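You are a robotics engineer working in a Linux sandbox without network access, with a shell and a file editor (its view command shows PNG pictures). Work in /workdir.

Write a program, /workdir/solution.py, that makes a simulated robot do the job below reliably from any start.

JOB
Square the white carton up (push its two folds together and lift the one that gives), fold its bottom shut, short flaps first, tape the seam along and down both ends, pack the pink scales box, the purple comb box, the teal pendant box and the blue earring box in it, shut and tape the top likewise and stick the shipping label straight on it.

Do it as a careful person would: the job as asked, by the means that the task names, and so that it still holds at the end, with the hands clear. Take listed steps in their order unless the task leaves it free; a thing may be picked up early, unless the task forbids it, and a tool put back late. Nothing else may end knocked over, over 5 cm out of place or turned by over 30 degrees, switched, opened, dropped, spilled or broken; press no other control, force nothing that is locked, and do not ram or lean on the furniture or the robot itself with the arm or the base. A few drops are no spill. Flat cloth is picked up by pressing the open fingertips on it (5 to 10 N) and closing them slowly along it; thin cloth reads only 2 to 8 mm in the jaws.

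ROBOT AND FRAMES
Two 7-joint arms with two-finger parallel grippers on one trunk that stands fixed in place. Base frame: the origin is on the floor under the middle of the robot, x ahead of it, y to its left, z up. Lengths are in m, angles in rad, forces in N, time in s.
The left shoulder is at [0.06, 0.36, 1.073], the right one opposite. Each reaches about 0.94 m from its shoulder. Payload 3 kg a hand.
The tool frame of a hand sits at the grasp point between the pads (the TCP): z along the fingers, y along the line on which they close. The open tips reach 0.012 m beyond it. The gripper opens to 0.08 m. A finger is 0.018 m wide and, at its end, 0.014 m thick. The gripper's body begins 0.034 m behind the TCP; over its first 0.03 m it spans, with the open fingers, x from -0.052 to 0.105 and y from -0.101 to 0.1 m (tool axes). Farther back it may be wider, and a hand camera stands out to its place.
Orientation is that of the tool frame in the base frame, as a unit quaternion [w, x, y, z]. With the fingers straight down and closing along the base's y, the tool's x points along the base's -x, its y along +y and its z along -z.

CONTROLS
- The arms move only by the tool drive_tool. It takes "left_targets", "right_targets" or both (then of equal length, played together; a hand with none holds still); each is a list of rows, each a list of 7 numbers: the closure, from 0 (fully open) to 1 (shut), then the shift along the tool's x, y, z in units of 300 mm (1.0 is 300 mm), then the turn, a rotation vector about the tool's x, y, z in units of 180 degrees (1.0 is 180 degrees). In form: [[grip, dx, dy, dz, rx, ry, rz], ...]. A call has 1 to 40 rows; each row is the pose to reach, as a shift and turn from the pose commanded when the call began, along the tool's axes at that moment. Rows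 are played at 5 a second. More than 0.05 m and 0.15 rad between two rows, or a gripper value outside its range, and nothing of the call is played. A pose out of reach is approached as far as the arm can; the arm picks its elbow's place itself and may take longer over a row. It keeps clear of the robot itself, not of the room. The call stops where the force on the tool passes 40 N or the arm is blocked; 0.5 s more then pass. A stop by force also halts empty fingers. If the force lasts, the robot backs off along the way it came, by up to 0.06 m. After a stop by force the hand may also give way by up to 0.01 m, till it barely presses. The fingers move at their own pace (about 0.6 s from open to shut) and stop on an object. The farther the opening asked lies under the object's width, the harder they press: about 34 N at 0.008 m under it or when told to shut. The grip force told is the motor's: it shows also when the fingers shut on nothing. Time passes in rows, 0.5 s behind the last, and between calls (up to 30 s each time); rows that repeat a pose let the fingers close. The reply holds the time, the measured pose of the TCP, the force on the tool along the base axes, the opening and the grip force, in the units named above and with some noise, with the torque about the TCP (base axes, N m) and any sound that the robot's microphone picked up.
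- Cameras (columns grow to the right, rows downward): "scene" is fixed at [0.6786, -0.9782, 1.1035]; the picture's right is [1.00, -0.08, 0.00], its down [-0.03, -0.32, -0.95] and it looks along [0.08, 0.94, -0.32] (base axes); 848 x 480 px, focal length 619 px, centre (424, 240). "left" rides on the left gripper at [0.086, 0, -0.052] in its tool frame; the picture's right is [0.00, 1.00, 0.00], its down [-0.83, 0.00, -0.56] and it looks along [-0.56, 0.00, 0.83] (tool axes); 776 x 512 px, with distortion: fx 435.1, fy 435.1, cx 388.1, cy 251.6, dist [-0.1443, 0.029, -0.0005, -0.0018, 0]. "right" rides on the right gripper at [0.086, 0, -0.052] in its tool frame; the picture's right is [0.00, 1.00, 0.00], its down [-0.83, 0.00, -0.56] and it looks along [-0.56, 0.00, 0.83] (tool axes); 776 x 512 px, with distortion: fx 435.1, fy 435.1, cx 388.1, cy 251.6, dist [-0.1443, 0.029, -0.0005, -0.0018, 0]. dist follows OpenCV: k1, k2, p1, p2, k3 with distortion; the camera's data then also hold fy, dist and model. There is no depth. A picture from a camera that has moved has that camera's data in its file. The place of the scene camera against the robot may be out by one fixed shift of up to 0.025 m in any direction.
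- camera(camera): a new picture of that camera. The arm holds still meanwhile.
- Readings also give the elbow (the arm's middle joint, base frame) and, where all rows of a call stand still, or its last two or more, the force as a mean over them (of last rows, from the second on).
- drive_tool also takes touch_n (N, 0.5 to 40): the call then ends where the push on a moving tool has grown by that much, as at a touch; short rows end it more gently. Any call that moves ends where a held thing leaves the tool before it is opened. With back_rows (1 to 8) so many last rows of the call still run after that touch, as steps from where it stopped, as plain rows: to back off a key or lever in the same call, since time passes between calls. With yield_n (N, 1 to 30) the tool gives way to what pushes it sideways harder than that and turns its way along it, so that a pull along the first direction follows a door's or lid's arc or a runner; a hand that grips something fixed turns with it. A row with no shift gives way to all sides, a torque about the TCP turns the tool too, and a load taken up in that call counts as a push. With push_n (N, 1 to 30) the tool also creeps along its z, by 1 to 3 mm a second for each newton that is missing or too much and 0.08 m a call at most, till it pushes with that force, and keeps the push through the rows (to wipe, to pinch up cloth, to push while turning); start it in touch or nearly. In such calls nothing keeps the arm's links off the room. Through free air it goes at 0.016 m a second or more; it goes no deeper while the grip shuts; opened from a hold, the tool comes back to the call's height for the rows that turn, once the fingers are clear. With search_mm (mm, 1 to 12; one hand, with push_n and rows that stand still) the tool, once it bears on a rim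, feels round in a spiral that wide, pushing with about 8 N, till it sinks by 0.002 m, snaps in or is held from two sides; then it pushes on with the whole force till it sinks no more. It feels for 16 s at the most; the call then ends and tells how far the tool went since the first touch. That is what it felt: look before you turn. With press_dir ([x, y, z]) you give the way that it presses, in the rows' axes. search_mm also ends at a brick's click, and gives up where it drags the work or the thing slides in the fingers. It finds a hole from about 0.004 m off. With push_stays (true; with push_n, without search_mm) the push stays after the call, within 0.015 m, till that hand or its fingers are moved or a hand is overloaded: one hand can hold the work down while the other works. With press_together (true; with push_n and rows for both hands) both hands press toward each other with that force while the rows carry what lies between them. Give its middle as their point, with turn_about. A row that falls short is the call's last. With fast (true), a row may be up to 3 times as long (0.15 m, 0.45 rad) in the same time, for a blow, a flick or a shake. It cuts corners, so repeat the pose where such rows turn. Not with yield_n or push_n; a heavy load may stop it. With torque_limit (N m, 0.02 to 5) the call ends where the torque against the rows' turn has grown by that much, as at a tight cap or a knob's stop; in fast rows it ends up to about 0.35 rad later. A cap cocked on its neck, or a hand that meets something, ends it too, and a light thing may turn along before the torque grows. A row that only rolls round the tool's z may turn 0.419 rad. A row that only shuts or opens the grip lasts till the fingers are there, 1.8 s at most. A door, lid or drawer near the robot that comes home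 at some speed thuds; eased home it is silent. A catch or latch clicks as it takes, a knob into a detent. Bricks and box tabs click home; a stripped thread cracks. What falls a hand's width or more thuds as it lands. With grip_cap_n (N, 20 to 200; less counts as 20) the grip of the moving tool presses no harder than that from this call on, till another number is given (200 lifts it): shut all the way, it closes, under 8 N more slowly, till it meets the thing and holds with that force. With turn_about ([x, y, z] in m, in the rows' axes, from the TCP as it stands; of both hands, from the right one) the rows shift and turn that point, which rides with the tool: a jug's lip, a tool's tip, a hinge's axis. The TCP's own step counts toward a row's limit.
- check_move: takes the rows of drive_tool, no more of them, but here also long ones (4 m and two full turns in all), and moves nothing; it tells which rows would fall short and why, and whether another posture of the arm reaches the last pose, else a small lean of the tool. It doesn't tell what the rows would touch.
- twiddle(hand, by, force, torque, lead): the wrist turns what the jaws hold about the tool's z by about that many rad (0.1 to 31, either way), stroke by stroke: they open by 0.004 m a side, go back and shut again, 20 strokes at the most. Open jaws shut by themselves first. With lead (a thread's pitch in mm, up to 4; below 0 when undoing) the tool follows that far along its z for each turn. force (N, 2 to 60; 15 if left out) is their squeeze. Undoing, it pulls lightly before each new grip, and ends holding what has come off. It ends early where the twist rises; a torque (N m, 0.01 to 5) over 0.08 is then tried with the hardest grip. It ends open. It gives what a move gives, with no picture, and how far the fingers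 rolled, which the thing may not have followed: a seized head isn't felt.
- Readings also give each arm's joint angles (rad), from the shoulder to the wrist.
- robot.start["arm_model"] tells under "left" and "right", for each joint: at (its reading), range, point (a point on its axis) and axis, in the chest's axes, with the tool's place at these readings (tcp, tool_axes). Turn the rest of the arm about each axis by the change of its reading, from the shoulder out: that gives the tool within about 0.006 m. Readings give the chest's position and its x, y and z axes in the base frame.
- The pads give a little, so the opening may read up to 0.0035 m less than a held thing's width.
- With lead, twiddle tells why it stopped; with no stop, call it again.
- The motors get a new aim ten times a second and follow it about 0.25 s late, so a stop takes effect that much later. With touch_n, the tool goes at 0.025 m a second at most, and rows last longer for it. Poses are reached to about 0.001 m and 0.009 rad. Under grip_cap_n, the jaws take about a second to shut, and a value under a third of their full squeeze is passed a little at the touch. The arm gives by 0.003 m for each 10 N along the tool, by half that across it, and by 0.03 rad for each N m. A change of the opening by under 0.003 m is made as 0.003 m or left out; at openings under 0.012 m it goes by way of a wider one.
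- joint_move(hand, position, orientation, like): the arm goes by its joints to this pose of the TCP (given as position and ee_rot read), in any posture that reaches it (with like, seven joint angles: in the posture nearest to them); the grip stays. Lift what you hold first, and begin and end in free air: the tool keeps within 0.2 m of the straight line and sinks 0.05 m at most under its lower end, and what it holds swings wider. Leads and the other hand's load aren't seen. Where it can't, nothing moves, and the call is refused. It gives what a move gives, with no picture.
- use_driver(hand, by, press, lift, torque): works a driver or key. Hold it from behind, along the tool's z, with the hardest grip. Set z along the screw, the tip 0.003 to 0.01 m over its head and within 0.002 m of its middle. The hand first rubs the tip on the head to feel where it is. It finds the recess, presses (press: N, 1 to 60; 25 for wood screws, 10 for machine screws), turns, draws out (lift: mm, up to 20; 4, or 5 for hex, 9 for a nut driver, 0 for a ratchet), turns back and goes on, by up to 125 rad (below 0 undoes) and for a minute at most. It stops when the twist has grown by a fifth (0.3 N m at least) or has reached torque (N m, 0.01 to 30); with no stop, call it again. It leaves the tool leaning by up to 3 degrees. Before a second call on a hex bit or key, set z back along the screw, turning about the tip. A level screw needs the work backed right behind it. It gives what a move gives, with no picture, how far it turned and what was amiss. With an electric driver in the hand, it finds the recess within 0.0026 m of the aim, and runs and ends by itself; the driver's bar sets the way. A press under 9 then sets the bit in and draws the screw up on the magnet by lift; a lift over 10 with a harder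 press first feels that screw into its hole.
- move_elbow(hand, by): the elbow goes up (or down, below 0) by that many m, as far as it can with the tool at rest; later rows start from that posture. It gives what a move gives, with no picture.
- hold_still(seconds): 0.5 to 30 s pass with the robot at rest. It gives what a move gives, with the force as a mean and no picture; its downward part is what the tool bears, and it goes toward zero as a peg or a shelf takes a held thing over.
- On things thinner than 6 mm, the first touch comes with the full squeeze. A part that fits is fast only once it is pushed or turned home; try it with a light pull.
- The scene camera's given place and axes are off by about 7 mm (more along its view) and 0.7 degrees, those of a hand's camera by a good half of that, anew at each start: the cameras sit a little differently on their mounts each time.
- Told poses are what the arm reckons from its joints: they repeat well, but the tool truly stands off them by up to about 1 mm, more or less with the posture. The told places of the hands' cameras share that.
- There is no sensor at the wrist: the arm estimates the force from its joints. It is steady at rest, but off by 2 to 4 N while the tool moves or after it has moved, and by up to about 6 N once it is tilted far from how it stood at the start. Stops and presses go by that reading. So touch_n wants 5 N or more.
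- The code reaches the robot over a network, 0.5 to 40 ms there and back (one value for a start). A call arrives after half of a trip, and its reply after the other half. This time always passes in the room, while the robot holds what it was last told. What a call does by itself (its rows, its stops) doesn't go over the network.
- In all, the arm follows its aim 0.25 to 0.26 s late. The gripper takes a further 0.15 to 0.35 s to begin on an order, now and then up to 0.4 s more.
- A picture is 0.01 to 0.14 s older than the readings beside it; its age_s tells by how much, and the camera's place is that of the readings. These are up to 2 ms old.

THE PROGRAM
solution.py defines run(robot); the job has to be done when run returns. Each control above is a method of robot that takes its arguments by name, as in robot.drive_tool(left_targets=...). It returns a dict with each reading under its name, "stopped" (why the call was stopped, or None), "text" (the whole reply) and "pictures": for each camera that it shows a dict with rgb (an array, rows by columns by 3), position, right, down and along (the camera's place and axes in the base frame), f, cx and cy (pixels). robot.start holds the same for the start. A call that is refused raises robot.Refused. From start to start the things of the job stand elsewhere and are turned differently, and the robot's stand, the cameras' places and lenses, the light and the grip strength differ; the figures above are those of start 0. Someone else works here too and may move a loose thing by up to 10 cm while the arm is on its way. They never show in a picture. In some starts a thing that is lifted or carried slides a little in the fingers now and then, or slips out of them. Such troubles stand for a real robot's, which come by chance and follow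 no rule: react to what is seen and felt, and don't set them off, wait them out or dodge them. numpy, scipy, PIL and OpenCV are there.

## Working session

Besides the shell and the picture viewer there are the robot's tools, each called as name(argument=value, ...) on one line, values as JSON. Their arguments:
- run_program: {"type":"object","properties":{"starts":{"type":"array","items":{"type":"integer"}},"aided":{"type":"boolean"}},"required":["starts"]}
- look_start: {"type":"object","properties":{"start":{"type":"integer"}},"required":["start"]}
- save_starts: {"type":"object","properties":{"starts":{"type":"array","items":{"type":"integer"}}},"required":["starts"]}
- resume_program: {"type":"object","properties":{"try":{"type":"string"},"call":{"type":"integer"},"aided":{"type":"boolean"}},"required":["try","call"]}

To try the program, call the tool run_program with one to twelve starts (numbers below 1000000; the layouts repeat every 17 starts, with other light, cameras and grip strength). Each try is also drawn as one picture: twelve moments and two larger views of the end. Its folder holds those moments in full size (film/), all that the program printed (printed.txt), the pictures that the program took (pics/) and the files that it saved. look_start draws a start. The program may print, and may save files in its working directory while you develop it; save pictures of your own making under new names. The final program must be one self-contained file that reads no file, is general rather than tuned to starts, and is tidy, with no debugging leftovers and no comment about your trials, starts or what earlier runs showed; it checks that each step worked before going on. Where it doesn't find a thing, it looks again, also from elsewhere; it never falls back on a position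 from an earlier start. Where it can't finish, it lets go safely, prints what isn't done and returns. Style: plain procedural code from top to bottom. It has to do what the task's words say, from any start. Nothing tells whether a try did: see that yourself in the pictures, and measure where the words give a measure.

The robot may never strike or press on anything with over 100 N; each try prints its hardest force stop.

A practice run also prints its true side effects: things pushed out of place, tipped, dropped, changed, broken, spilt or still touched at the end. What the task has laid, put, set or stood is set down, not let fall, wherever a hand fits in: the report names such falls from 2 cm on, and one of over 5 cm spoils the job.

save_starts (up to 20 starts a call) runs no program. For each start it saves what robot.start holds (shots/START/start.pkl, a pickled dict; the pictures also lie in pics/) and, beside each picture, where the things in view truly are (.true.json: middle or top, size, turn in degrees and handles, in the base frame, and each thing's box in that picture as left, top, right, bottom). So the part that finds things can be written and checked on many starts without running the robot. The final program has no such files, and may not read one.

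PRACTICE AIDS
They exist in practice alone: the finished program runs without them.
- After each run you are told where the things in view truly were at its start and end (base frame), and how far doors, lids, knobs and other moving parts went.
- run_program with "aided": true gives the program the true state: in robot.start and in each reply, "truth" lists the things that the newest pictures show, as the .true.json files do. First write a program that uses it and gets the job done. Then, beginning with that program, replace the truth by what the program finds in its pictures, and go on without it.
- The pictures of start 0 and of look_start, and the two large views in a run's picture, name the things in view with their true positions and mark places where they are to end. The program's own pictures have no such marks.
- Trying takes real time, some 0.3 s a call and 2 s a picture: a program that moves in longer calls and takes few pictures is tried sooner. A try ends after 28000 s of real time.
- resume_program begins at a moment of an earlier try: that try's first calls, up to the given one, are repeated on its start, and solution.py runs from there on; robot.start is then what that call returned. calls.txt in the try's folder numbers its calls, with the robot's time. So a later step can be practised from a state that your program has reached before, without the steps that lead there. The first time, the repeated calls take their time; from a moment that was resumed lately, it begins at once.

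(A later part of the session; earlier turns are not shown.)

View /workdir/dev/m_scene0.jpg

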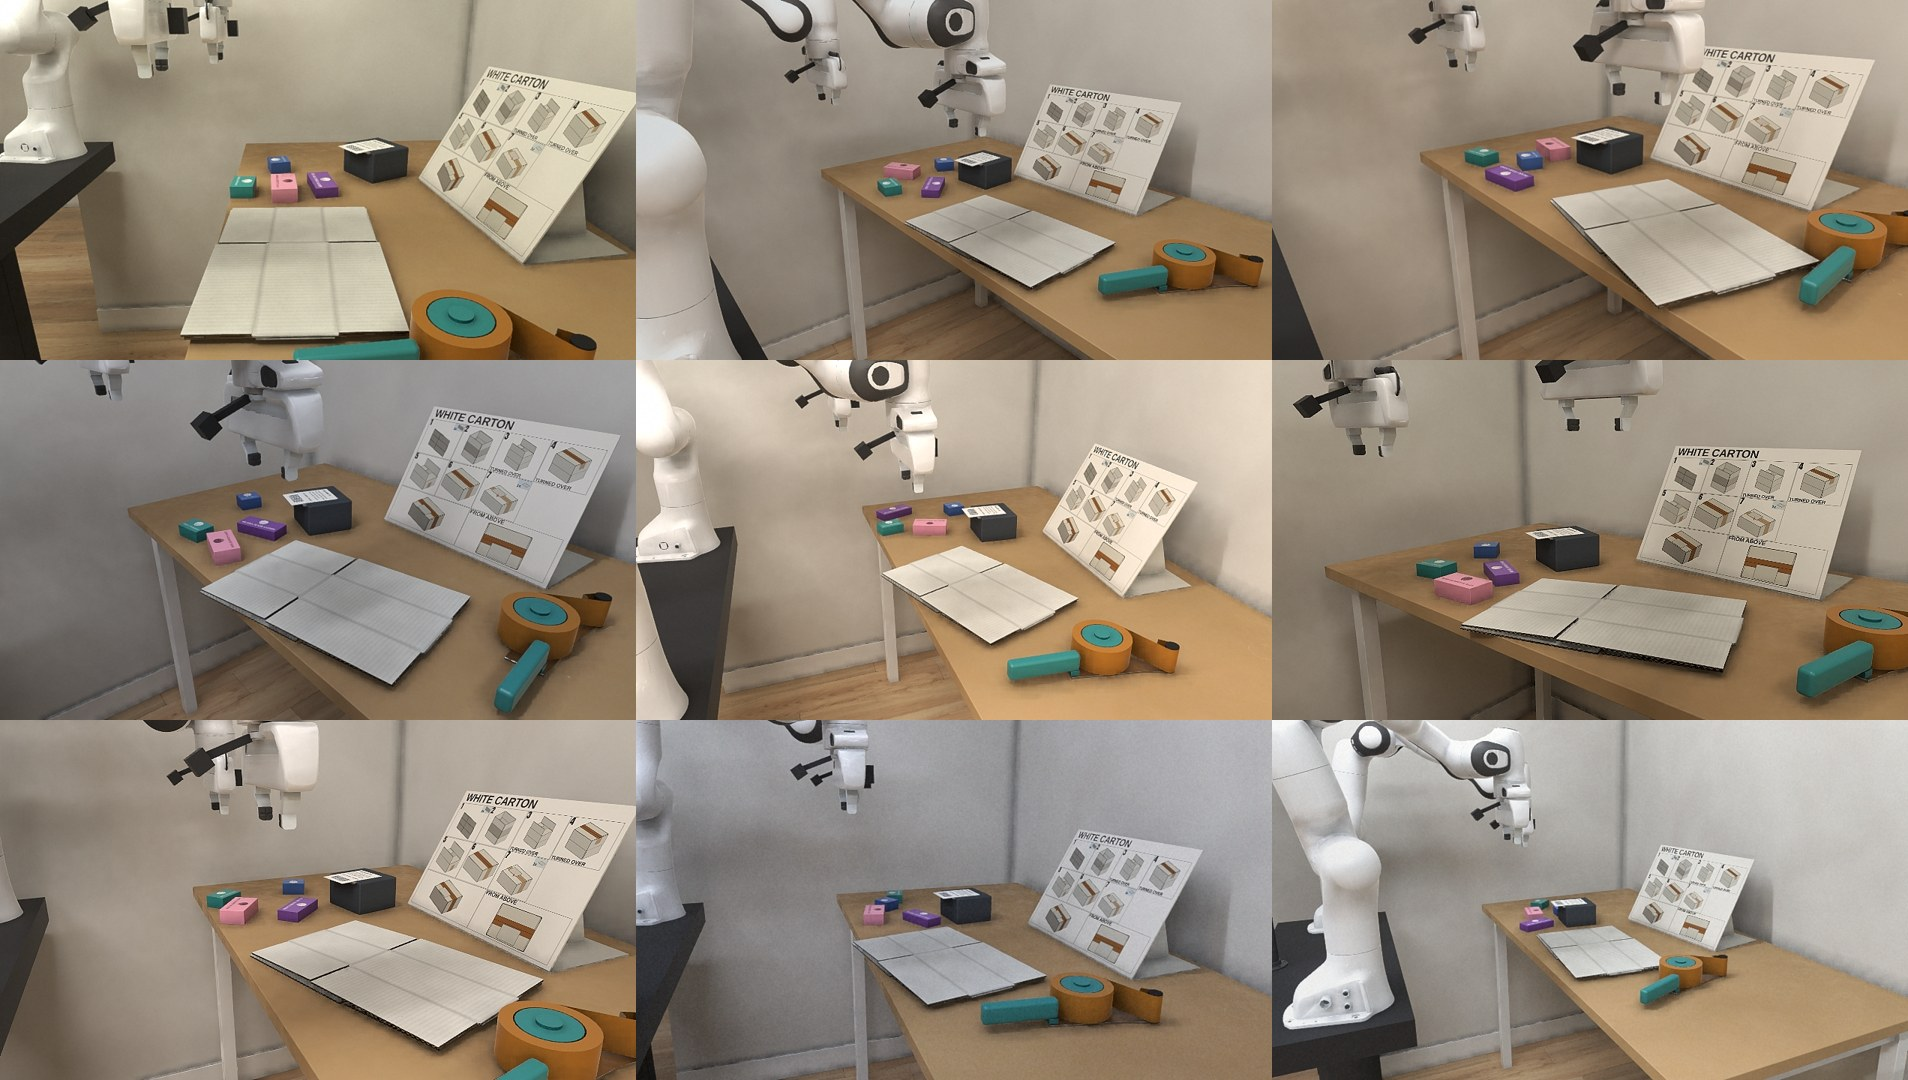

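View /workdir/dev/m_right0.jpg

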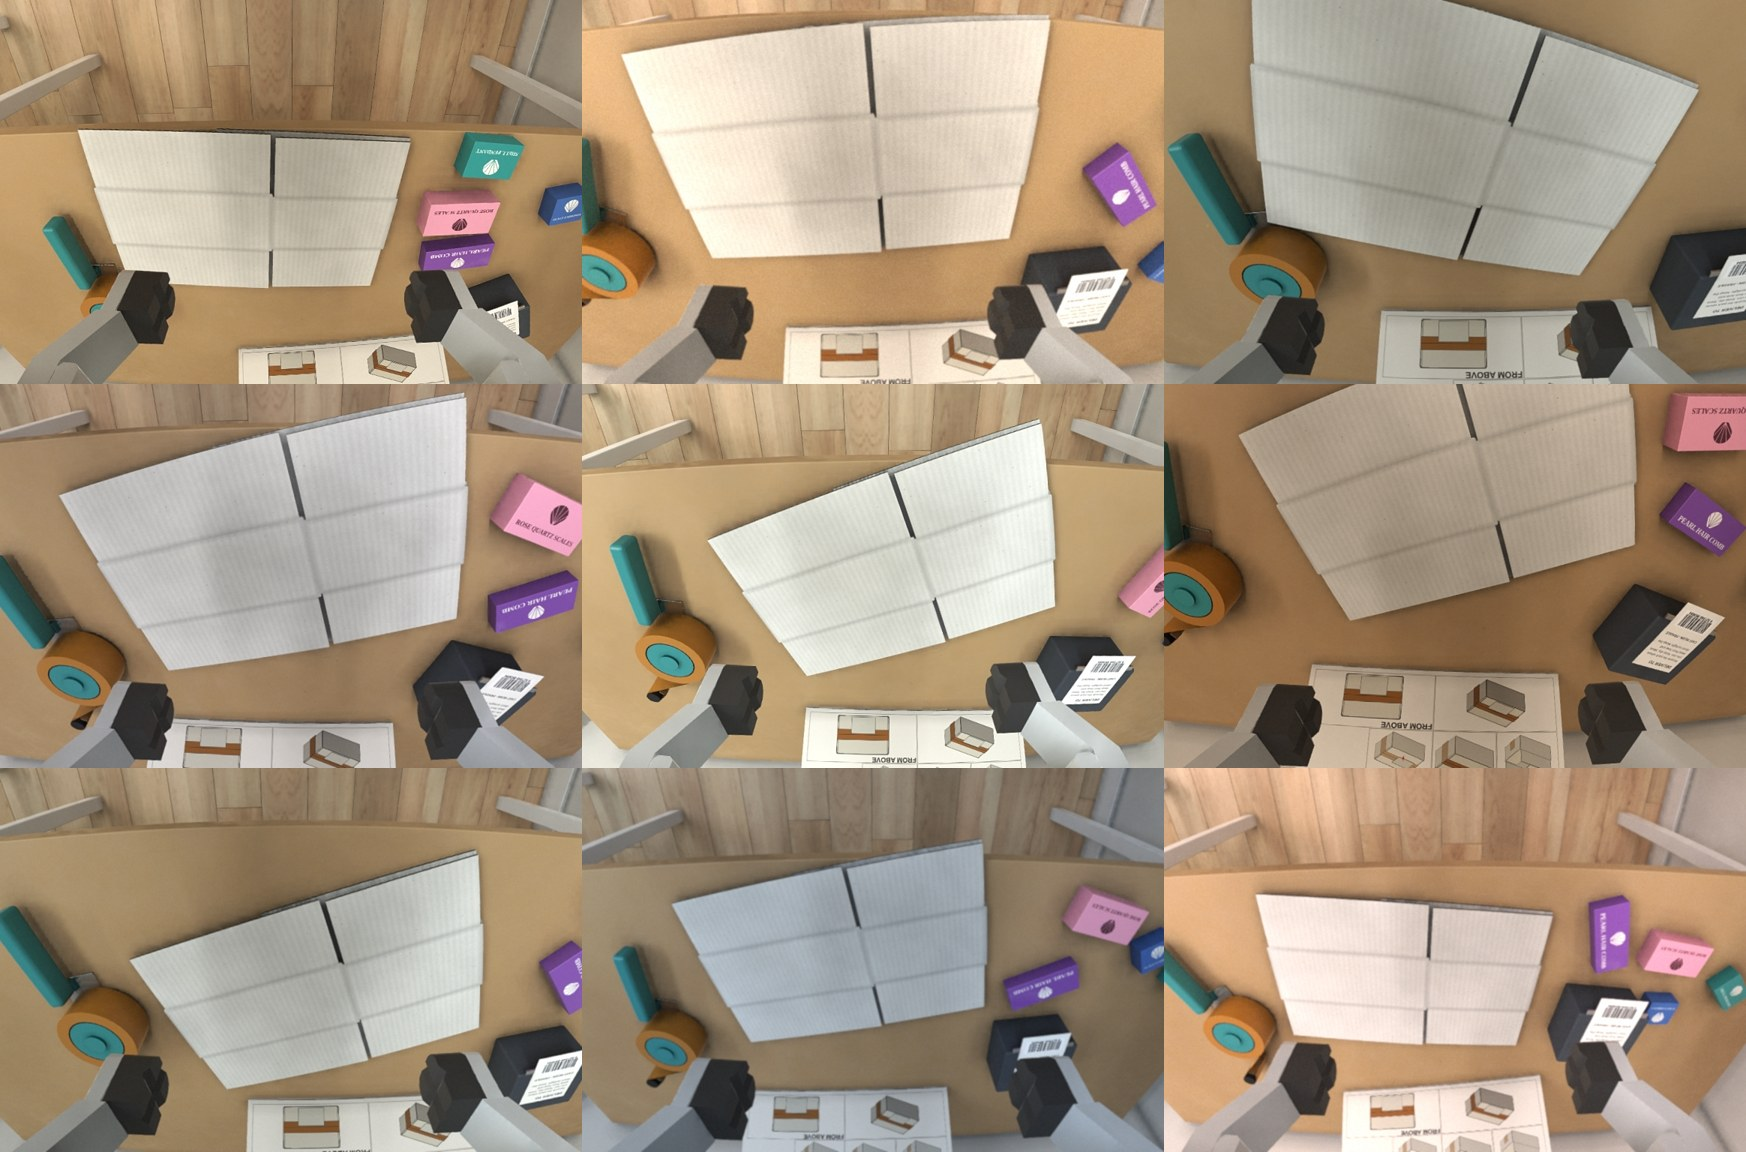

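```bash
cd /workdir; cat > dev/layouts.py <<'E'
import json,pickle,numpy as np
import matplotlib
E
python3 -c "import matplotlib; print(matplotlib.__version__)"; pip list 2>/dev/null | head -60; which gcc g++ cc
python3 -c "
import json,pickle,numpy as np
names=set()
for i in range(17):
    T={}
    for c in ['scene','right','left']:
        for t in json.load(open(f'/workdir/shots/{i}/pics/000_{c}.true.json'))['things']: T[t['name']]=t
    names|=set(T)
    s=''
    for n,k in [('white carton','C'),('shipping label','L'),('pink scales box','pk'),('purple comb box','pu'),('teal pendant box','te'),('blue earring box','bl')]:
        t=T.get(n)
        if t: s+=' %s %.2f %.2f %4d |'%(k,t['centre'][0],t['centre'][1],t['yaw'])
    print(i,s,T['white carton']['size'],T['white carton']['centre'][2], T.get('white carton left wall',{}).get('now'))
    for n in T:
        if 'tape' in n: print('     ',T[n])
print(names)
"
```

```text
0  C 0.72 -0.22  -93 | L 0.90 0.11  -62 | pk 0.70 -0.01  -88 | pu 0.78 0.02  -83 | te 0.61 0.01  -93 | bl 0.68 0.17  101 | [0.24, 0.101, 0.004] 0.742 2.0
1  C 0.72 -0.20  -86 | L 0.90 0.03  -85 | pk 0.76 0.23  -58 | pu 0.76 0.06 -134 | te 0.66 0.13   80 | bl 0.90 0.21  -23 | [0.24, 0.101, 0.004] 0.742 2.0
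2  C 0.71 -0.20 -104 | L 0.82 0.06  -85 | pk 0.79 0.20   79 | pu 0.60 0.10   98 | te 0.62 0.26  -76 | bl 0.69 0.16   74 | [0.24, 0.101, 0.004] 0.742 2.0
3  C 0.70 -0.07  -77 | L 0.89 0.13 -108 | pk 0.66 0.13   73 | pu 0.78 0.17  -70 | te 0.65 0.26  -80 | bl 0.85 0.35  -12 | [0.24, 0.101, 0.004] 0.742 2.0
4  C 0.70 -0.07  -70 | L 0.88 0.16  -95 | pk 0.74 0.23  157 | pu 0.67 0.41   21 | te 0.62 0.28    9 | bl 0.86 0.37 -175 | [0.24, 0.101, 0.004] 0.742 2.0
5  C 0.67 -0.08  -73 | L 0.88 0.14 -112 | pk 0.61 0.12  -85 | pu 0.73 0.16   64 | te 0.65 0.28  -78 | bl 0.83 0.33  131 | [0.24, 0.101, 0.004] 0.742 2.0
6  C 0.72 -0.16  -72 | L 0.85 0.10  -79 | pk 0.59 0.13 -123 | pu 0.71 0.10 -136 | te 0.58 0.25   39 | bl 0.77 0.28  155 | [0.24, 0.101, 0.004] 0.742 2.0
7  C 0.71 -0.14  -79 | L 0.88 0.09  -85 | pk 0.65 0.14 -103 | pu 0.77 0.08  -65 | te 0.75 0.35   76 | bl 0.70 0.25  120 | [0.24, 0.101, 0.004] 0.742 2.0
8  C 0.72 -0.18  -95 | L 0.75 0.04  -97 | pk 0.65 0.15 -100 | pu 0.62 0.03   15 | te 0.73 0.29   44 | bl 0.77 0.16  -94 | [0.24, 0.101, 0.004] 0.742 2.0
9  C 0.72 -0.07  -90 | L 0.83 0.17  -90 | pk 0.59 0.12  176 | pu 0.72 0.17   80 | te 0.59 0.36  -85 | bl 0.72 0.35  147 | [0.24, 0.101, 0.004] 0.742 2.0
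10  C 0.72 -0.20  -94 | L 0.83 0.07  -90 | pk 0.60 0.05  -87 | pu 0.71 0.07   89 | te 0.66 0.18 -173 | bl 0.76 0.23   73 | [0.24, 0.101, 0.004] 0.742 2.0
11  C 0.71 -0.22  -78 | L 0.88 0.05 -106 | pk 0.61 0.03  180 | pu 0.76 0.02  102 | te 0.61 0.19  171 | bl 0.72 0.17  167 | [0.24, 0.101, 0.004] 0.742 2.0
12  C 0.69 -0.18  -94 | L 0.85 0.05  -98 | pk 0.61 0.03  -99 | pu 0.71 0.06  -99 | te 0.79 0.21   -6 | bl 0.64 0.20  -99 | [0.24, 0.101, 0.004] 0.742 2.0
13  C 0.72 -0.17  -90 | L 0.83 0.07  -90 | pk 0.59 0.01  118 | pu 0.75 0.04   99 | te 0.63 0.27 -136 | bl 0.61 0.16  -46 | [0.24, 0.101, 0.004] 0.742 2.0
14  C 0.72 -0.17  -90 | L 0.83 0.07  -90 | pk 0.59 0.17 -169 | pu 0.67 0.04    9 | te 0.80 0.19   31 | bl 0.71 0.23    7 | [0.24, 0.101, 0.004] 0.742 2.0
15  C 0.74 -0.17  -83 | L 0.84 0.08 -101 | pk 0.60 0.04  -85 | pu 0.68 0.07  -91 | te 0.60 0.25   89 | bl 0.70 0.21   18 | [0.24, 0.101, 0.004] 0.742 2.0
16  C 0.71 -0.13  -75 | L 0.91 0.11 -121 | pk 0.65 0.14   -4 | pu 0.77 0.14  174 | te 0.65 0.25   67 | bl 0.74 0.23  -98 | [0.24, 0.101, 0.004] 0.742 2.0
{'white carton left top flap', 'label feeder', 'white carton front bottom flap', 'white carton left bottom flap', 'white carton inside', 'white carton', 'white carton right wall', 'purple comb box', 'white carton left wall', 'teal pendant box', 'shipping label', 'white carton back bottom flap', 'white carton back top flap', 'white carton right bottom flap', 'white carton back wall', 'white carton front top flap', 'pink scales box', 'blue earring box', 'white carton right top flap'}Traceback (most recent call last):
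  File "<string>", line 1, in <module>
    import matplotlib; print(matplotlib.__version__)
    ^^^^^^^^^^^^^^^^^
ModuleNotFoundError: No module named 'matplotlib'
which: no gcc in (/usr/local/sbin:/usr/local/bin:/usr/sbin:/usr/bin:/sbin:/bin)
which: no g++ in (/usr/local/sbin:/usr/local/bin:/usr/sbin:/usr/bin:/sbin:/bin)
which: no cc in (/usr/local/sbin:/usr/local/bin:/usr/sbin:/usr/bin:/sbin:/bin)
```

```bash
cd /workdir; cat > dev/lib0.py <<'E'
import numpy as np, cv2, pickle
from scipy.spatial.transform import Rotation as Rot

HANDS = ("left", "right")
S = {}

def unit(v):
    v = np.asarray(v, float); return v / np.linalg.norm(v)
def pose(p, R):
    T = np.eye(4); T[:3, :3] = R; T[:3, 3] = p; return T
def rot(axis, deg):
    return Rot.from_rotvec(unit(axis) * np.radians(deg)).as_matrix()
def frame(z, x):
    z = unit(z); x = np.asarray(x, float); x = unit(x - z * (x @ z))
    return np.column_stack([x, np.cross(z, x), z])
DOWN = frame([0, 0, -1], [-1, 0, 0])
def measured(h):
    w, x, y, z = S["r"][h + "_ee_rot"]
    return pose(S["r"][h + "_position"], Rot.from_quat([x, y, z, w]).as_matrix())
def begin(robot):
    S["robot"] = robot; S["r"] = robot.start
    S["cmd"] = {h: measured(h) for h in HANDS}
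    S["grip"] = {h: 0.0 if robot.start[h + "_grip_width"] > 0.078 else 1.0 for h in HANDS}
def between(A, B, s):
    w = Rot.from_matrix(A[:3, :3].T @ B[:3, :3]).as_rotvec()
    return pose(A[:3, 3] + s * (B[:3, 3] - A[:3, 3]), A[:3, :3] @ Rot.from_rotvec(s * w).as_matrix())
def gap(A, B):
    return np.linalg.norm(A[:3, 3] - B[:3, 3]), Rot.from_matrix(A[:3, :3].T @ B[:3, :3]).magnitude()
def row(base, T, g):
    D = np.linalg.inv(base) @ T
    return [float(g), *(D[:3, 3] / 0.3).tolist(), *(Rot.from_matrix(D[:3, :3]).as_rotvec() / np.pi).tolist()]
def play(paths, grips=None, **kw):
    hs = list(paths); n = len(paths[hs[0]])
    for a in range(0, n, 40):
        args = {}
        for h in hs:
            gs = grips[h] if grips and h in grips else [S["grip"][h]] * n
            args[h + "_targets"] = [row(S["cmd"][h], T, g) for T, g in zip(paths[h][a:a + 40], gs[a:a + 40])]
        r = S["robot"].drive_tool(**args, **kw); S["r"] = r
        for h in hs:
            S["grip"][h] = args[h + "_targets"][-1][0]
            S["cmd"][h] = measured(h) if r["stopped"] else paths[h][a:a + 40][-1]
        if r["stopped"]:
            print("stopped:", r["stopped"]); return r
    return r
def move(left=None, right=None, step=0.04, turn=0.13, hold=0, **kw):
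    goals = {h: (g if isinstance(g, list) else [g]) for h, g in zip(HANDS, (left, right)) if g is not None}
    n = max(len(g) for g in goals.values())
    goals = {h: g + [g[-1]] * (n - len(g)) for h, g in goals.items()}
    at = {h: S["cmd"][h] for h in goals}; paths = {h: [] for h in goals}
    for k in range(n):
        m = 1
        for h in goals:
            d, a = gap(at[h], goals[h][k]); m = max(m, int(np.ceil(max(d / step, a / turn) - 1e-6)))
        for h in goals:
            paths[h] += [between(at[h], goals[h][k], (i + 1) / m) for i in range(m)]; at[h] = goals[h][k]
    for h in goals: paths[h] += [paths[h][-1]] * hold
    return play(paths, **kw)
def grip(left=None, right=None, rows=1, **kw):
    g = {h: [1 - w / 0.08] * rows for h, w in zip(HANDS, (left, right)) if w is not None}
    return play({h: [S["cmd"][h]] * rows for h in g}, g, **kw)
def snap(cam, name=None):
    r = S["robot"].camera(camera=cam); p = r["pictures"][cam]
    if name: pickle.dump((p, r.get("truth")), open(name + ".pkl", "wb"))
    return p
CAM_P = np.array([0.086, 0, -0.052]); CAM_A = unit([-0.56, 0, 0.83])
def aim(eye, target, xhint):
    """Tool pose whose camera sits at eye and looks at target; xhint: rough direction of the picture's up."""
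    eye = np.asarray(eye, float)
    Rc = frame(np.asarray(target) - eye, xhint); Rt = frame(CAM_A, [1, 0, 0])
    R = Rc @ Rt.T
    return pose(eye - R @ CAM_P, R)
E
cat > dev/p_look.py <<'E'
def run(robot):
    begin(robot)
    print(robot.start.keys())
    print(robot.start.get("truth"))
    r = move(right=pose([0.62, -0.55, 0.98], DOWN)); print(r["text"]); print(r.keys(), r["pictures"].keys())
    snap("right", "a0")
    move(right=aim([0.70, -0.62, 1.0], [0.74, -0.62, 0.74], [-1, 0, 0])); print(S["r"]["text"]); snap("right", "a1")
    move(right=pose([0.62, -0.62, 0.90], DOWN)); snap("right", "a2")
    move(right=pose([0.62, -0.45, 0.95], DOWN))
    move(right=aim([0.66, -0.40, 0.87], [0.78, -0.62, 0.76], [0, 0, -1])); print(S["r"]["text"]); snap("right", "a3")
    move(right=pose([0.62, -0.45, 0.95], DOWN))
    move(right=aim([0.72, -0.15, 0.96], [0.98, -0.15, 0.86], [0, 0, -1])); print(S["r"]["text"]); snap("right", "a4")
    move(right=pose([0.62, -0.35, 1.0], DOWN))
    move(left=pose([0.78, 0.10, 0.93], DOWN)); print(S["r"]["text"]); snap("left", "a5")
    snap("scene", "a6")
    print(robot.check_move(left_targets=[[0, -2, 0, 0, 0, 0, 0]])["text"])
E
cat > dev/mk.sh <<'E'
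#!/bin/bash
cd /workdir; cat "$@" > solution.py; python3 -m py_compile solution.py
E
chmod +x dev/mk.sh; dev/mk.sh dev/lib0.py dev/p_look.py
```

```text
(no output)
```

run_program(starts=[0], aided=true)

```text
start 0: the program ran to its end; ended at 24 s after 17 calls; force stops 0; side effects: none; picture: runs/002_start0/film.png
truly, at the start (base frame, m): white carton middle [0.72, -0.217, 0.742], turned -93.0 degrees; pink scales box middle [0.696, -0.006, 0.756], turned -88.0 degrees; white carton inside top [0.676, -0.215, 0.828], turned -93.0 degrees; purple comb box middle [0.782, 0.021, 0.752], turned -83.0 degrees; teal pendant box middle [0.607, 0.011, 0.754], turned -93.0 degrees; blue earring box middle [0.684, 0.168, 0.755], turned 101.0 degrees; shipping label middle [0.897, 0.11, 0.815], turned -62.0 degrees; white carton front bottom flap middle [0.627, -0.213, 0.742], turned to 0.0 degrees (shut 90.0, open 0.0); white carton left bottom flap middle [0.632, -0.178, 0.749], turned to 0.0 degrees (shut 90.0, open 0.0); white carton back bottom flap middle [0.619, -0.382, 0.752], turned to 0.0 degrees (shut 90.0, open 0.0); white carton right bottom flap middle [0.621, -0.418, 0.745], turned to -0.0 degrees (shut 90.0, open 0.0); white carton left wall middle [0.722, -0.182, 0.749], turned to 2.0 degrees (shut 90.0, open 0.0); white carton back wall middle [0.713, -0.387, 0.752], turned to 178.0 degrees (shut 90.0, open 0.0); white carton right wall middle [0.711, -0.422, 0.745], turned to 2.0 degrees (shut 90.0, open 0.0); white carton left top flap middle [0.812, -0.186, 0.749], turned to 0.0 degrees (shut 90.0, open 0.0); white carton front top flap middle [0.814, -0.221, 0.742], turned to 0.0 degrees (shut 90.0, open 0.0)
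truly, at the end (base frame, m): white carton middle [0.72, -0.217, 0.742], turned -93.0 degrees; pink scales box middle [0.696, -0.006, 0.756], turned -88.0 degrees; white carton inside top [0.676, -0.215, 0.828], turned -93.0 degrees; purple comb box middle [0.782, 0.021, 0.752], turned -83.0 degrees; teal pendant box middle [0.607, 0.011, 0.754], turned -93.0 degrees; blue earring box middle [0.684, 0.168, 0.755], turned 101.0 degrees; shipping label middle [0.897, 0.11, 0.815], turned -62.0 degrees; label feeder middle [0.92, 0.122, 0.777], turned -62.0 degrees; white carton back bottom flap middle [0.619, -0.382, 0.752], turned to 0.0 degrees (shut 90.0, open 0.0); white carton right bottom flap middle [0.621, -0.418, 0.745], turned to -0.0 degrees (shut 90.0, open 0.0); white carton back wall middle [0.713, -0.387, 0.752], turned to 178.0 degrees (shut 90.0, open 0.0); white carton front bottom flap middle [0.627, -0.213, 0.742], turned to 0.0 degrees (shut 90.0, open 0.0); white carton right wall middle [0.711, -0.422, 0.745], turned to 2.0 degrees (shut 90.0, open 0.0); white carton left bottom flap middle [0.632, -0.178, 0.749], turned to 0.0 degrees (shut 90.0, open 0.0); white carton left wall middle [0.722, -0.182, 0.749], turned to 2.0 degrees (shut 90.0, open 0.0); white carton back top flap middle [0.806, -0.391, 0.752], turned to 0.0 degrees (shut 90.0, open 0.0)
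truly, parts that move: white carton front bottom flap turns from 90 (shut) to 0 (open) degrees: 0 at the start, 0 to 0 on the way, 0 at the end; white carton left bottom flap turns from 90 (shut) to 0 (open) degrees: 0 at the start, 0 to 0 on the way, 0 at the end; white carton back bottom flap turns from 90 (shut) to 0 (open) degrees: 0 at the start, 0 to 0 on the way, 0 at the end; white carton right bottom flap turns from 90 (shut) to 0 (open) degrees: -0 at the start, -0 to -0 on the way, -0 at the end; white carton left wall turns from 90 (shut) to 0 (open) degrees: 2 at the start, 2 to 2 on the way, 2 at the end; white carton back wall turns from 90 (shut) to 0 (open) degrees: 178 at the start, 178 to 178 on the way, 178 at the end; white carton right wall turns from 90 (shut) to 0 (open) degrees: 2 at the start, 2 to 2 on the way, 2 at the end; white carton left top flap turns from 90 (shut) to 0 (open) degrees: 0 at the start, 0 to 0 on the way, 0 at the end
 1.0, 0.0]
left_contact_force: [-1.4, -0.1, 0.7]
left_wrist_torque: [0.11, 0.02, 0.0]
left_grip_width: 0.08
left_grip_force: 0.1
left_joint angles: [0.264, -0.026, 0.101, 2.231, 0.003, 0.937, 0.363]
left_elbow: [0.1289, 0.3331, 1.391]
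right_position: [0.6933, -0.4798, 0.8769]
right_ee_rot: [0.261, 0.495, 0.818, -0.128]
right_contact_force: [-1.2, -0.3, -1.6]
right_wrist_torque: [-0.17, -0.24, 0.04]
right_grip_width: 0.08
right_grip_force: 0.0
right_joint angles: [0.517, 0.592, -0.702, 2.094, -0.471, 0.244, 1.499]
right_elbow: [0.285, -0.294, 1.3]
right joints allow a turn about the tool's z of: [1.745, -5.585]
chest position: [-0.0001, 0.0001, 1.0731]
chest axes: [[1.0, 0.0001, 0.0], [-0.0001, 1.0, 0.0], [0.0, 0.0, 1.0]]
t: 18.6
left_position: [0.5457, 0.1742, 1.0228]
left_ee_rot: [-0.001, 0.0, 1.0, 0.0]
left_contact_force: [-0.9, -1.0, -0.7]
left_wrist_torque: [0.34, 0.11, 0.05]
left_grip_width: 0.08
left_grip_force: 0.1
left_joint angles: [0.264, -0.026, 0.101, 2.231, 0.003, 0.937, 0.363]
left_elbow: [0.1289, 0.3331, 1.391]
right_position: [0.7994, -0.1411, 0.9785]
right_ee_rot: [0.327, 0.001, 0.945, -0.002]
right_contact_force: [-3.4, 0.1, -1.8]
right_wrist_torque: [0.12, -0.55, -0.19]
right_grip_width: 0.08
right_grip_force: 0.0
right_joint angles: [0.485, 0.585, -0.239, 1.733, -0.358, 0.215, 0.656]
right_elbow: [0.2828, -0.2651, 1.2921]
right joints allow a turn about the tool's z of: [2.269, -4.712]
chest position: [-0.0003, -0.0, 1.0731]
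chest axes: [[1.0, 0.0001, 0.0002], [-0.0001, 1.0, 0.0], [-0.0002, 0.0, 1.0]]
t: 23.7
left_position: [0.7797, 0.1, 0.9291]
left_ee_rot: [-0.002, 0.0, 1.0, 0.001]
left_contact_force: [0.0, -1.5, 0.1]
left_wrist_torque: [0.22, 0.17, -0.06]
left_grip_width: 0.08
left_grip_force: 0.0
left_joint angles: [0.298, 0.862, 0.077, 1.127, -0.065, 1.159, 0.374]
left_elbow: [0.3389, 0.2679, 1.2161]
right_position: [0.5987, -0.3407, 0.9997]
right_ee_rot: [0.027, 0.002, 1.0, -0.001]
right_contact_force: [-0.2, -2.4, -1.8]
right_wrist_torque: [0.1, -0.03, -0.01]
right_grip_width: 0.08
right_grip_force: 0.0
right_joint angles: [0.094, 0.033, -0.058, 2.238, -0.002, 0.817, 0.04]
right_elbow: [0.1531, -0.3559, 1.3858]
left joints allow a turn about the tool's z of: [4.189, -1.92]
chest position: [0.0001, -0.0, 1.0731]
chest axes: [[1.0, -0.0001, -0.0001], [0.0001, 1.0, 0.0], [0.0001, 0.0, 1.0]]
left hand would fall short: row 1 (row 1: the arm is stretched; short by 0.559 m and 0.0 rad; no clear posture reaches the last pose from here)
```

```bash
cd /workdir; ls runs/002_start0 runs/002_start0/pics runs/002_start0/film; cat runs/002_start0/calls.txt | cut -c1-200; grep -v "^left_\|^right_\|^chest" runs/002_start0/printed.txt | cut -c1-900
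```

```text
runs/002_start0:
a0.pkl
a1.pkl
a2.pkl
a3.pkl
a4.pkl
a5.pkl
a6.pkl
calls.txt
film
film.png
pics
printed.txt
solution.py

runs/002_start0/film:
00_0s.png
01_6s.png
02_6s.png
03_14s.png
04_14s.png
05_19s.png
06_19s.png
07_24s.png
08_24s.png
09_24s.png
10_24s.png
11_24s.png

runs/002_start0/pics:
000_left.json
000_left.png
000_right.json
000_right.png
000_scene.json
000_scene.png
002_right.json
002_right.png
005_right.json
005_right.png
007_right.json
007_right.png
011_right.json
011_right.png
015_right.json
015_right.png
019_left.json
019_left.png
020_scene.json
020_scene.png
1 3.1 s drive_tool
2 3.2 s camera
3 5.9 s drive_tool
4 5.9 s camera
5 8.5 s drive_tool
6 8.5 s camera
7 10.8 s drive_tool
8 13.5 s drive_tool
9 13.5 s camera
10 16.1 s drive_tool
11 18.6 s drive_tool
12 18.7 s camera
13 21.6 s drive_tool
14 23.7 s drive_tool
15 23.7 s camera
16 23.8 s camera
17 23.8 s check_move
dict_keys(['stopped', 'text', 't', 'left_position', 'left_ee_rot', 'left_contact_force', 'left_wrist_torque', 'left_grip_width', 'left_grip_force', 'left_joint angles', 'left_elbow', 'right_position', 'right_ee_rot', 'right_contact_force', 'right_wrist_torque', 'right_grip_width', 'right_grip_force', 'right_joint angles', 'right_elbow', 'chest position', 'chest axes', 'truth', 'pictures', 'arm_model'])
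[{'name': 'white carton', 'centre': [0.72, -0.217, 0.742], 'size': [0.24, 0.101, 0.004], 'yaw': -93.0, 'tilt': 0, 'foot_top_z': [0.74, 0.743]}, {'name': 'pink scales box', 'centre': [0.696, -0.006, 0.756], 'size': [0.1, 0.055, 0.032], 'yaw': -88.0, 'tilt': 0, 'foot_top_z': [0.74, 0.772]}, {'name': 'white carton inside', 'top': [0.676, -0.215, 0.828], 'size': [0.228, 0.158], 'yaw': -93.0}, {'name': 'purple comb box', 'centre': [0.782, 0.021, 0.752], 'size': [0.11, 0.05, 0.024], 'yaw': -83.0, 'tilt': 0, 'foot_top_z': [0.74, 0.764]}, {'name': 'teal pendant box', 'centre': [0.607, 0.011, 0.754], 'size': [0.07, 0.05, 0.028], 'yaw': -93.0, 'tilt': 0, 'foot_top_z': [0.74, 0.768]}, {'name': 'blue earring box', 'centre': [0.684, 0.168, 0.755], 'size': [0.055, 0.05, 0.03], 'yaw': 101.0, 'tilt': 0, 'foot_top_z': [0.74, 0.77]}, {'name': 'shipping label', 'centre': [0.897, 0.11, 0.815], 'size': [0.07
t: 3.1
right joints allow a turn about the tool's z of: [2.443, -3.316]
dict_keys(['stopped', 'text', 't', 'left_position', 'left_ee_rot', 'left_contact_force', 'left_wrist_torque', 'left_grip_width', 'left_grip_force', 'left_joint angles', 'left_elbow', 'right_position', 'right_ee_rot', 'right_contact_force', 'right_wrist_torque', 'right_grip_width', 'right_grip_force', 'right_joint angles', 'right_elbow', "right joints allow a turn about the tool's z of", 'chest position', 'chest axes', 'truth', 'pictures']) dict_keys([])
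t: 5.9
right hand out of reach, approached as far as the arm can: row 5 (row 5: the arm is stretched; short by 0.021 m and 0.052 rad)
right joints allow a turn about the tool's z of: [2.443, -3.316]
t: 13.5
right joints allow a turn about the tool's z of: [1.745, -5.585]
t: 18.6
right joints allow a turn about the tool's z of: [2.269, -4.712]
t: 23.7
left joints allow a turn about the tool's z of: [4.189, -1.92]
left hand would fall short: row 1 (row 1: the arm is stretched; short by 0.559 m and 0.0 rad; no clear posture reaches the last pose from here)
```

```bash
cd /workdir; cat > dev/mont.py <<'E'
import sys
from PIL import Image, ImageDraw
def mont(files,out,cols=2,scale=1.0):
    ims=[Image.open(f).convert('RGB') for f in files]
    w=max(i.size[0] for i in ims); h=max(i.size[1] for i in ims)
    w,h=int(w*scale),int(h*scale)
    rows=(len(ims)+cols-1)//cols
    M=Image.new('RGB',(w*cols,h*rows))
    for k,im in enumerate(ims):
        im=im.resize((int(im.size[0]*scale),int(im.size[1]*scale)),Image.LANCZOS)
        ImageDraw.Draw(im).text((4,4),files[k].split('/')[-1],fill=(255,0,0))
        M.paste(im,((k%cols)*w,(k//cols)*h))
    M.save(out,quality=90)
if __name__=='__main__':
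    mont(sys.argv[3:],'/workdir/dev/m.jpg',int(sys.argv[1]),float(sys.argv[2]))
E
python3 dev/mont.py 2 1 runs/002_start0/pics/0{02,05,07,11,15}_right.png runs/002_start0/pics/019_left.png
```

```text
(no output)
```

View /workdir/dev/m.jpg

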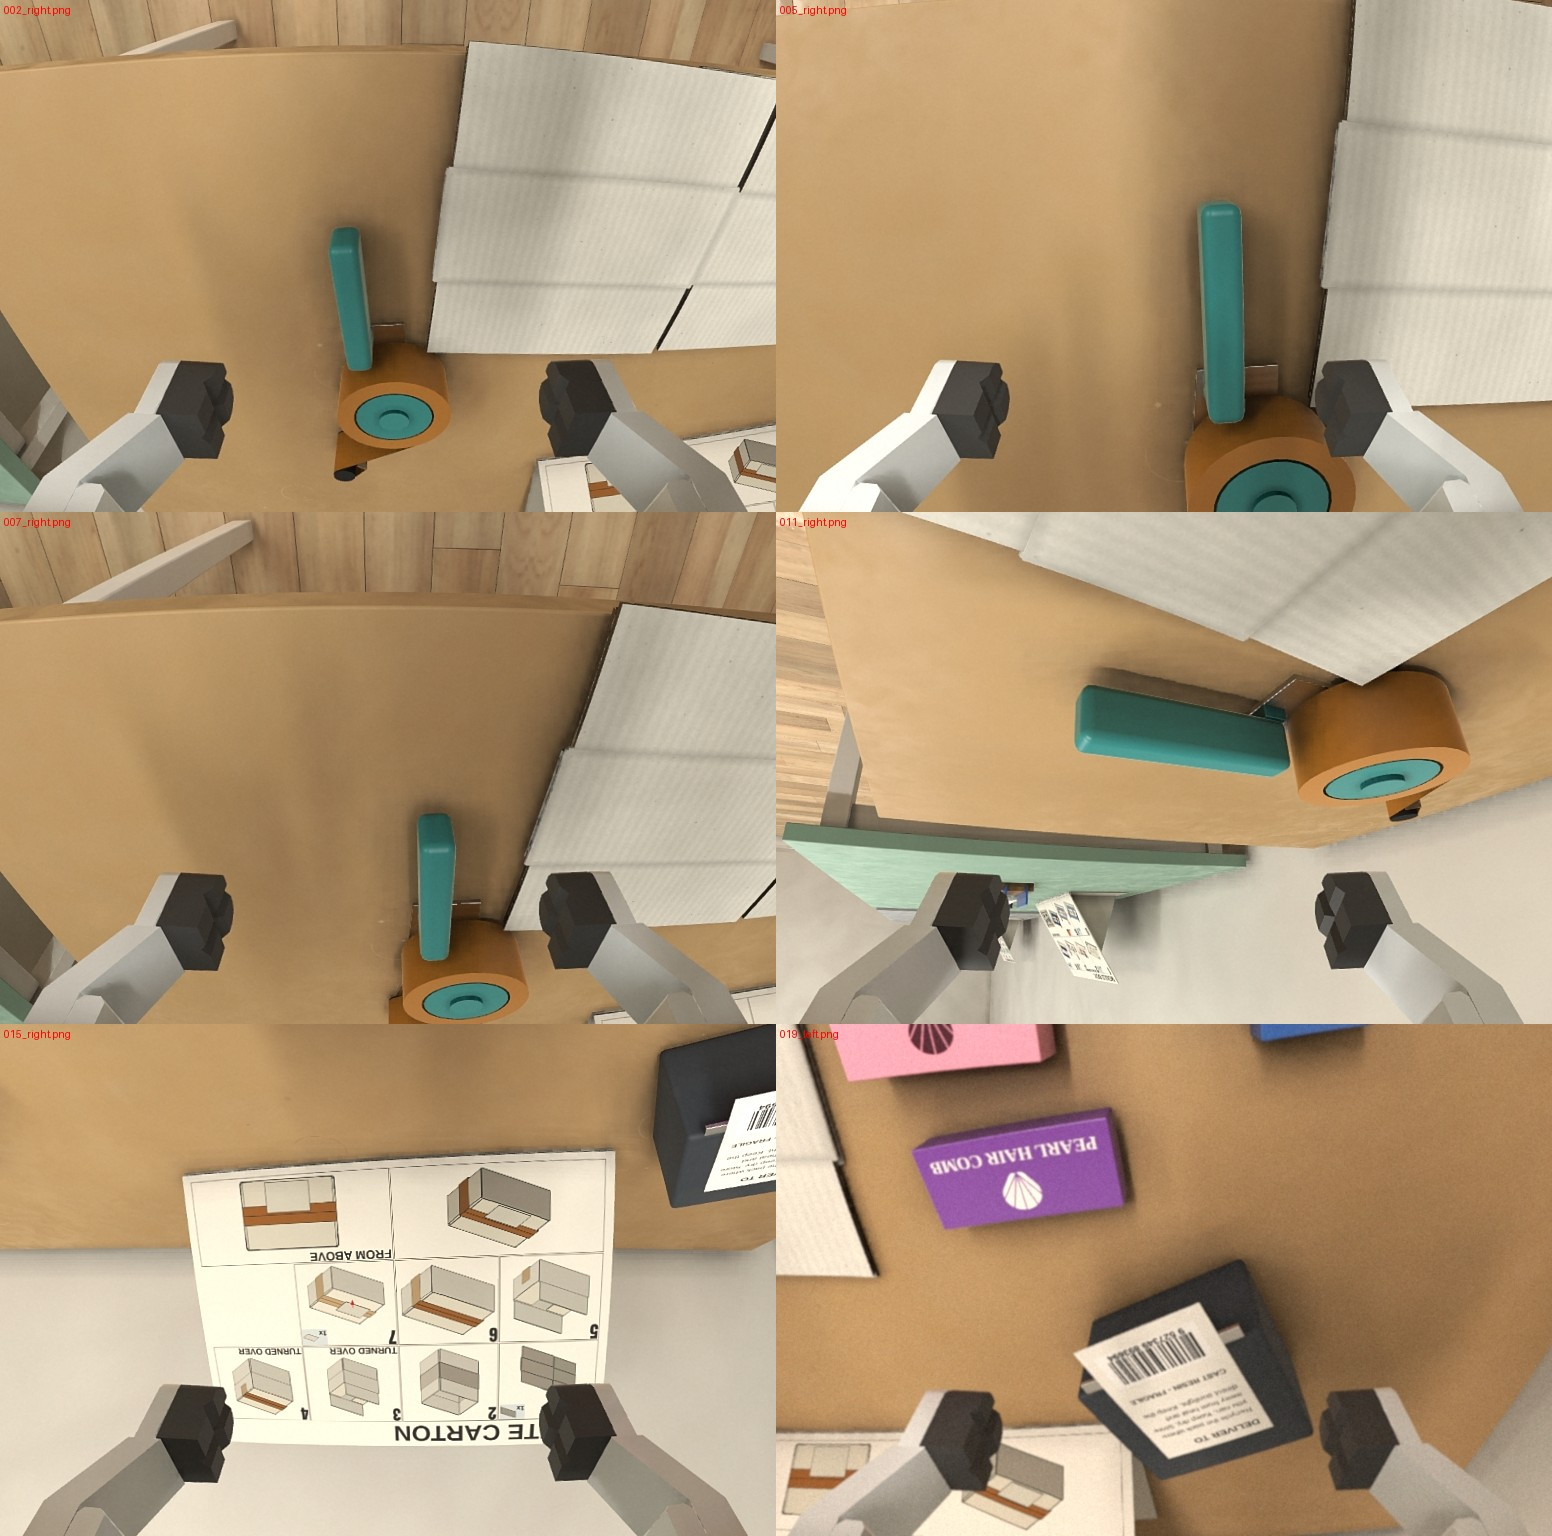

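```bash
cd /workdir; python3 -c "
import cv2,numpy as np
im=cv2.imread('runs/002_start0/pics/015_right.png')
c=im[120:430,180:620][::-1,::-1]
cv2.imwrite('dev/a.png',cv2.resize(c,None,fx=3.4,fy=3.4,interpolation=cv2.INTER_CUBIC))
ims=[]
for i in range(17):
    im=cv2.imread(f'shots/{i}/pics/000_scene.png')
    hsv=cv2.cvtColor(im,cv2.COLOR_BGR2HSV)
    m=((hsv[...,0]>75)&(hsv[...,0]<100)&(hsv[...,1]>90)).astype(np.uint8)
    n,l,st,ce=cv2.connectedComponentsWithStats(m)
    k=1+np.argmax(st[1:,4]); x,y=ce[k].astype(int)
    p=cv2.copyMakeBorder(im,300,300,300,300,cv2.BORDER_CONSTANT)
    ims.append(cv2.resize(p[y+300-110:y+300+60,x+300-70:x+300+210],None,fx=2,fy=2,interpolation=cv2.INTER_CUBIC))
ims=[ims[i] for i in [1,3,4,7,9,10,11,12,13,14,15,16]]
cv2.imwrite('dev/b.jpg',np.vstack([np.hstack(ims[i:i+3]) for i in range(0,12,3)]))
"
```

```text
(no output)
```

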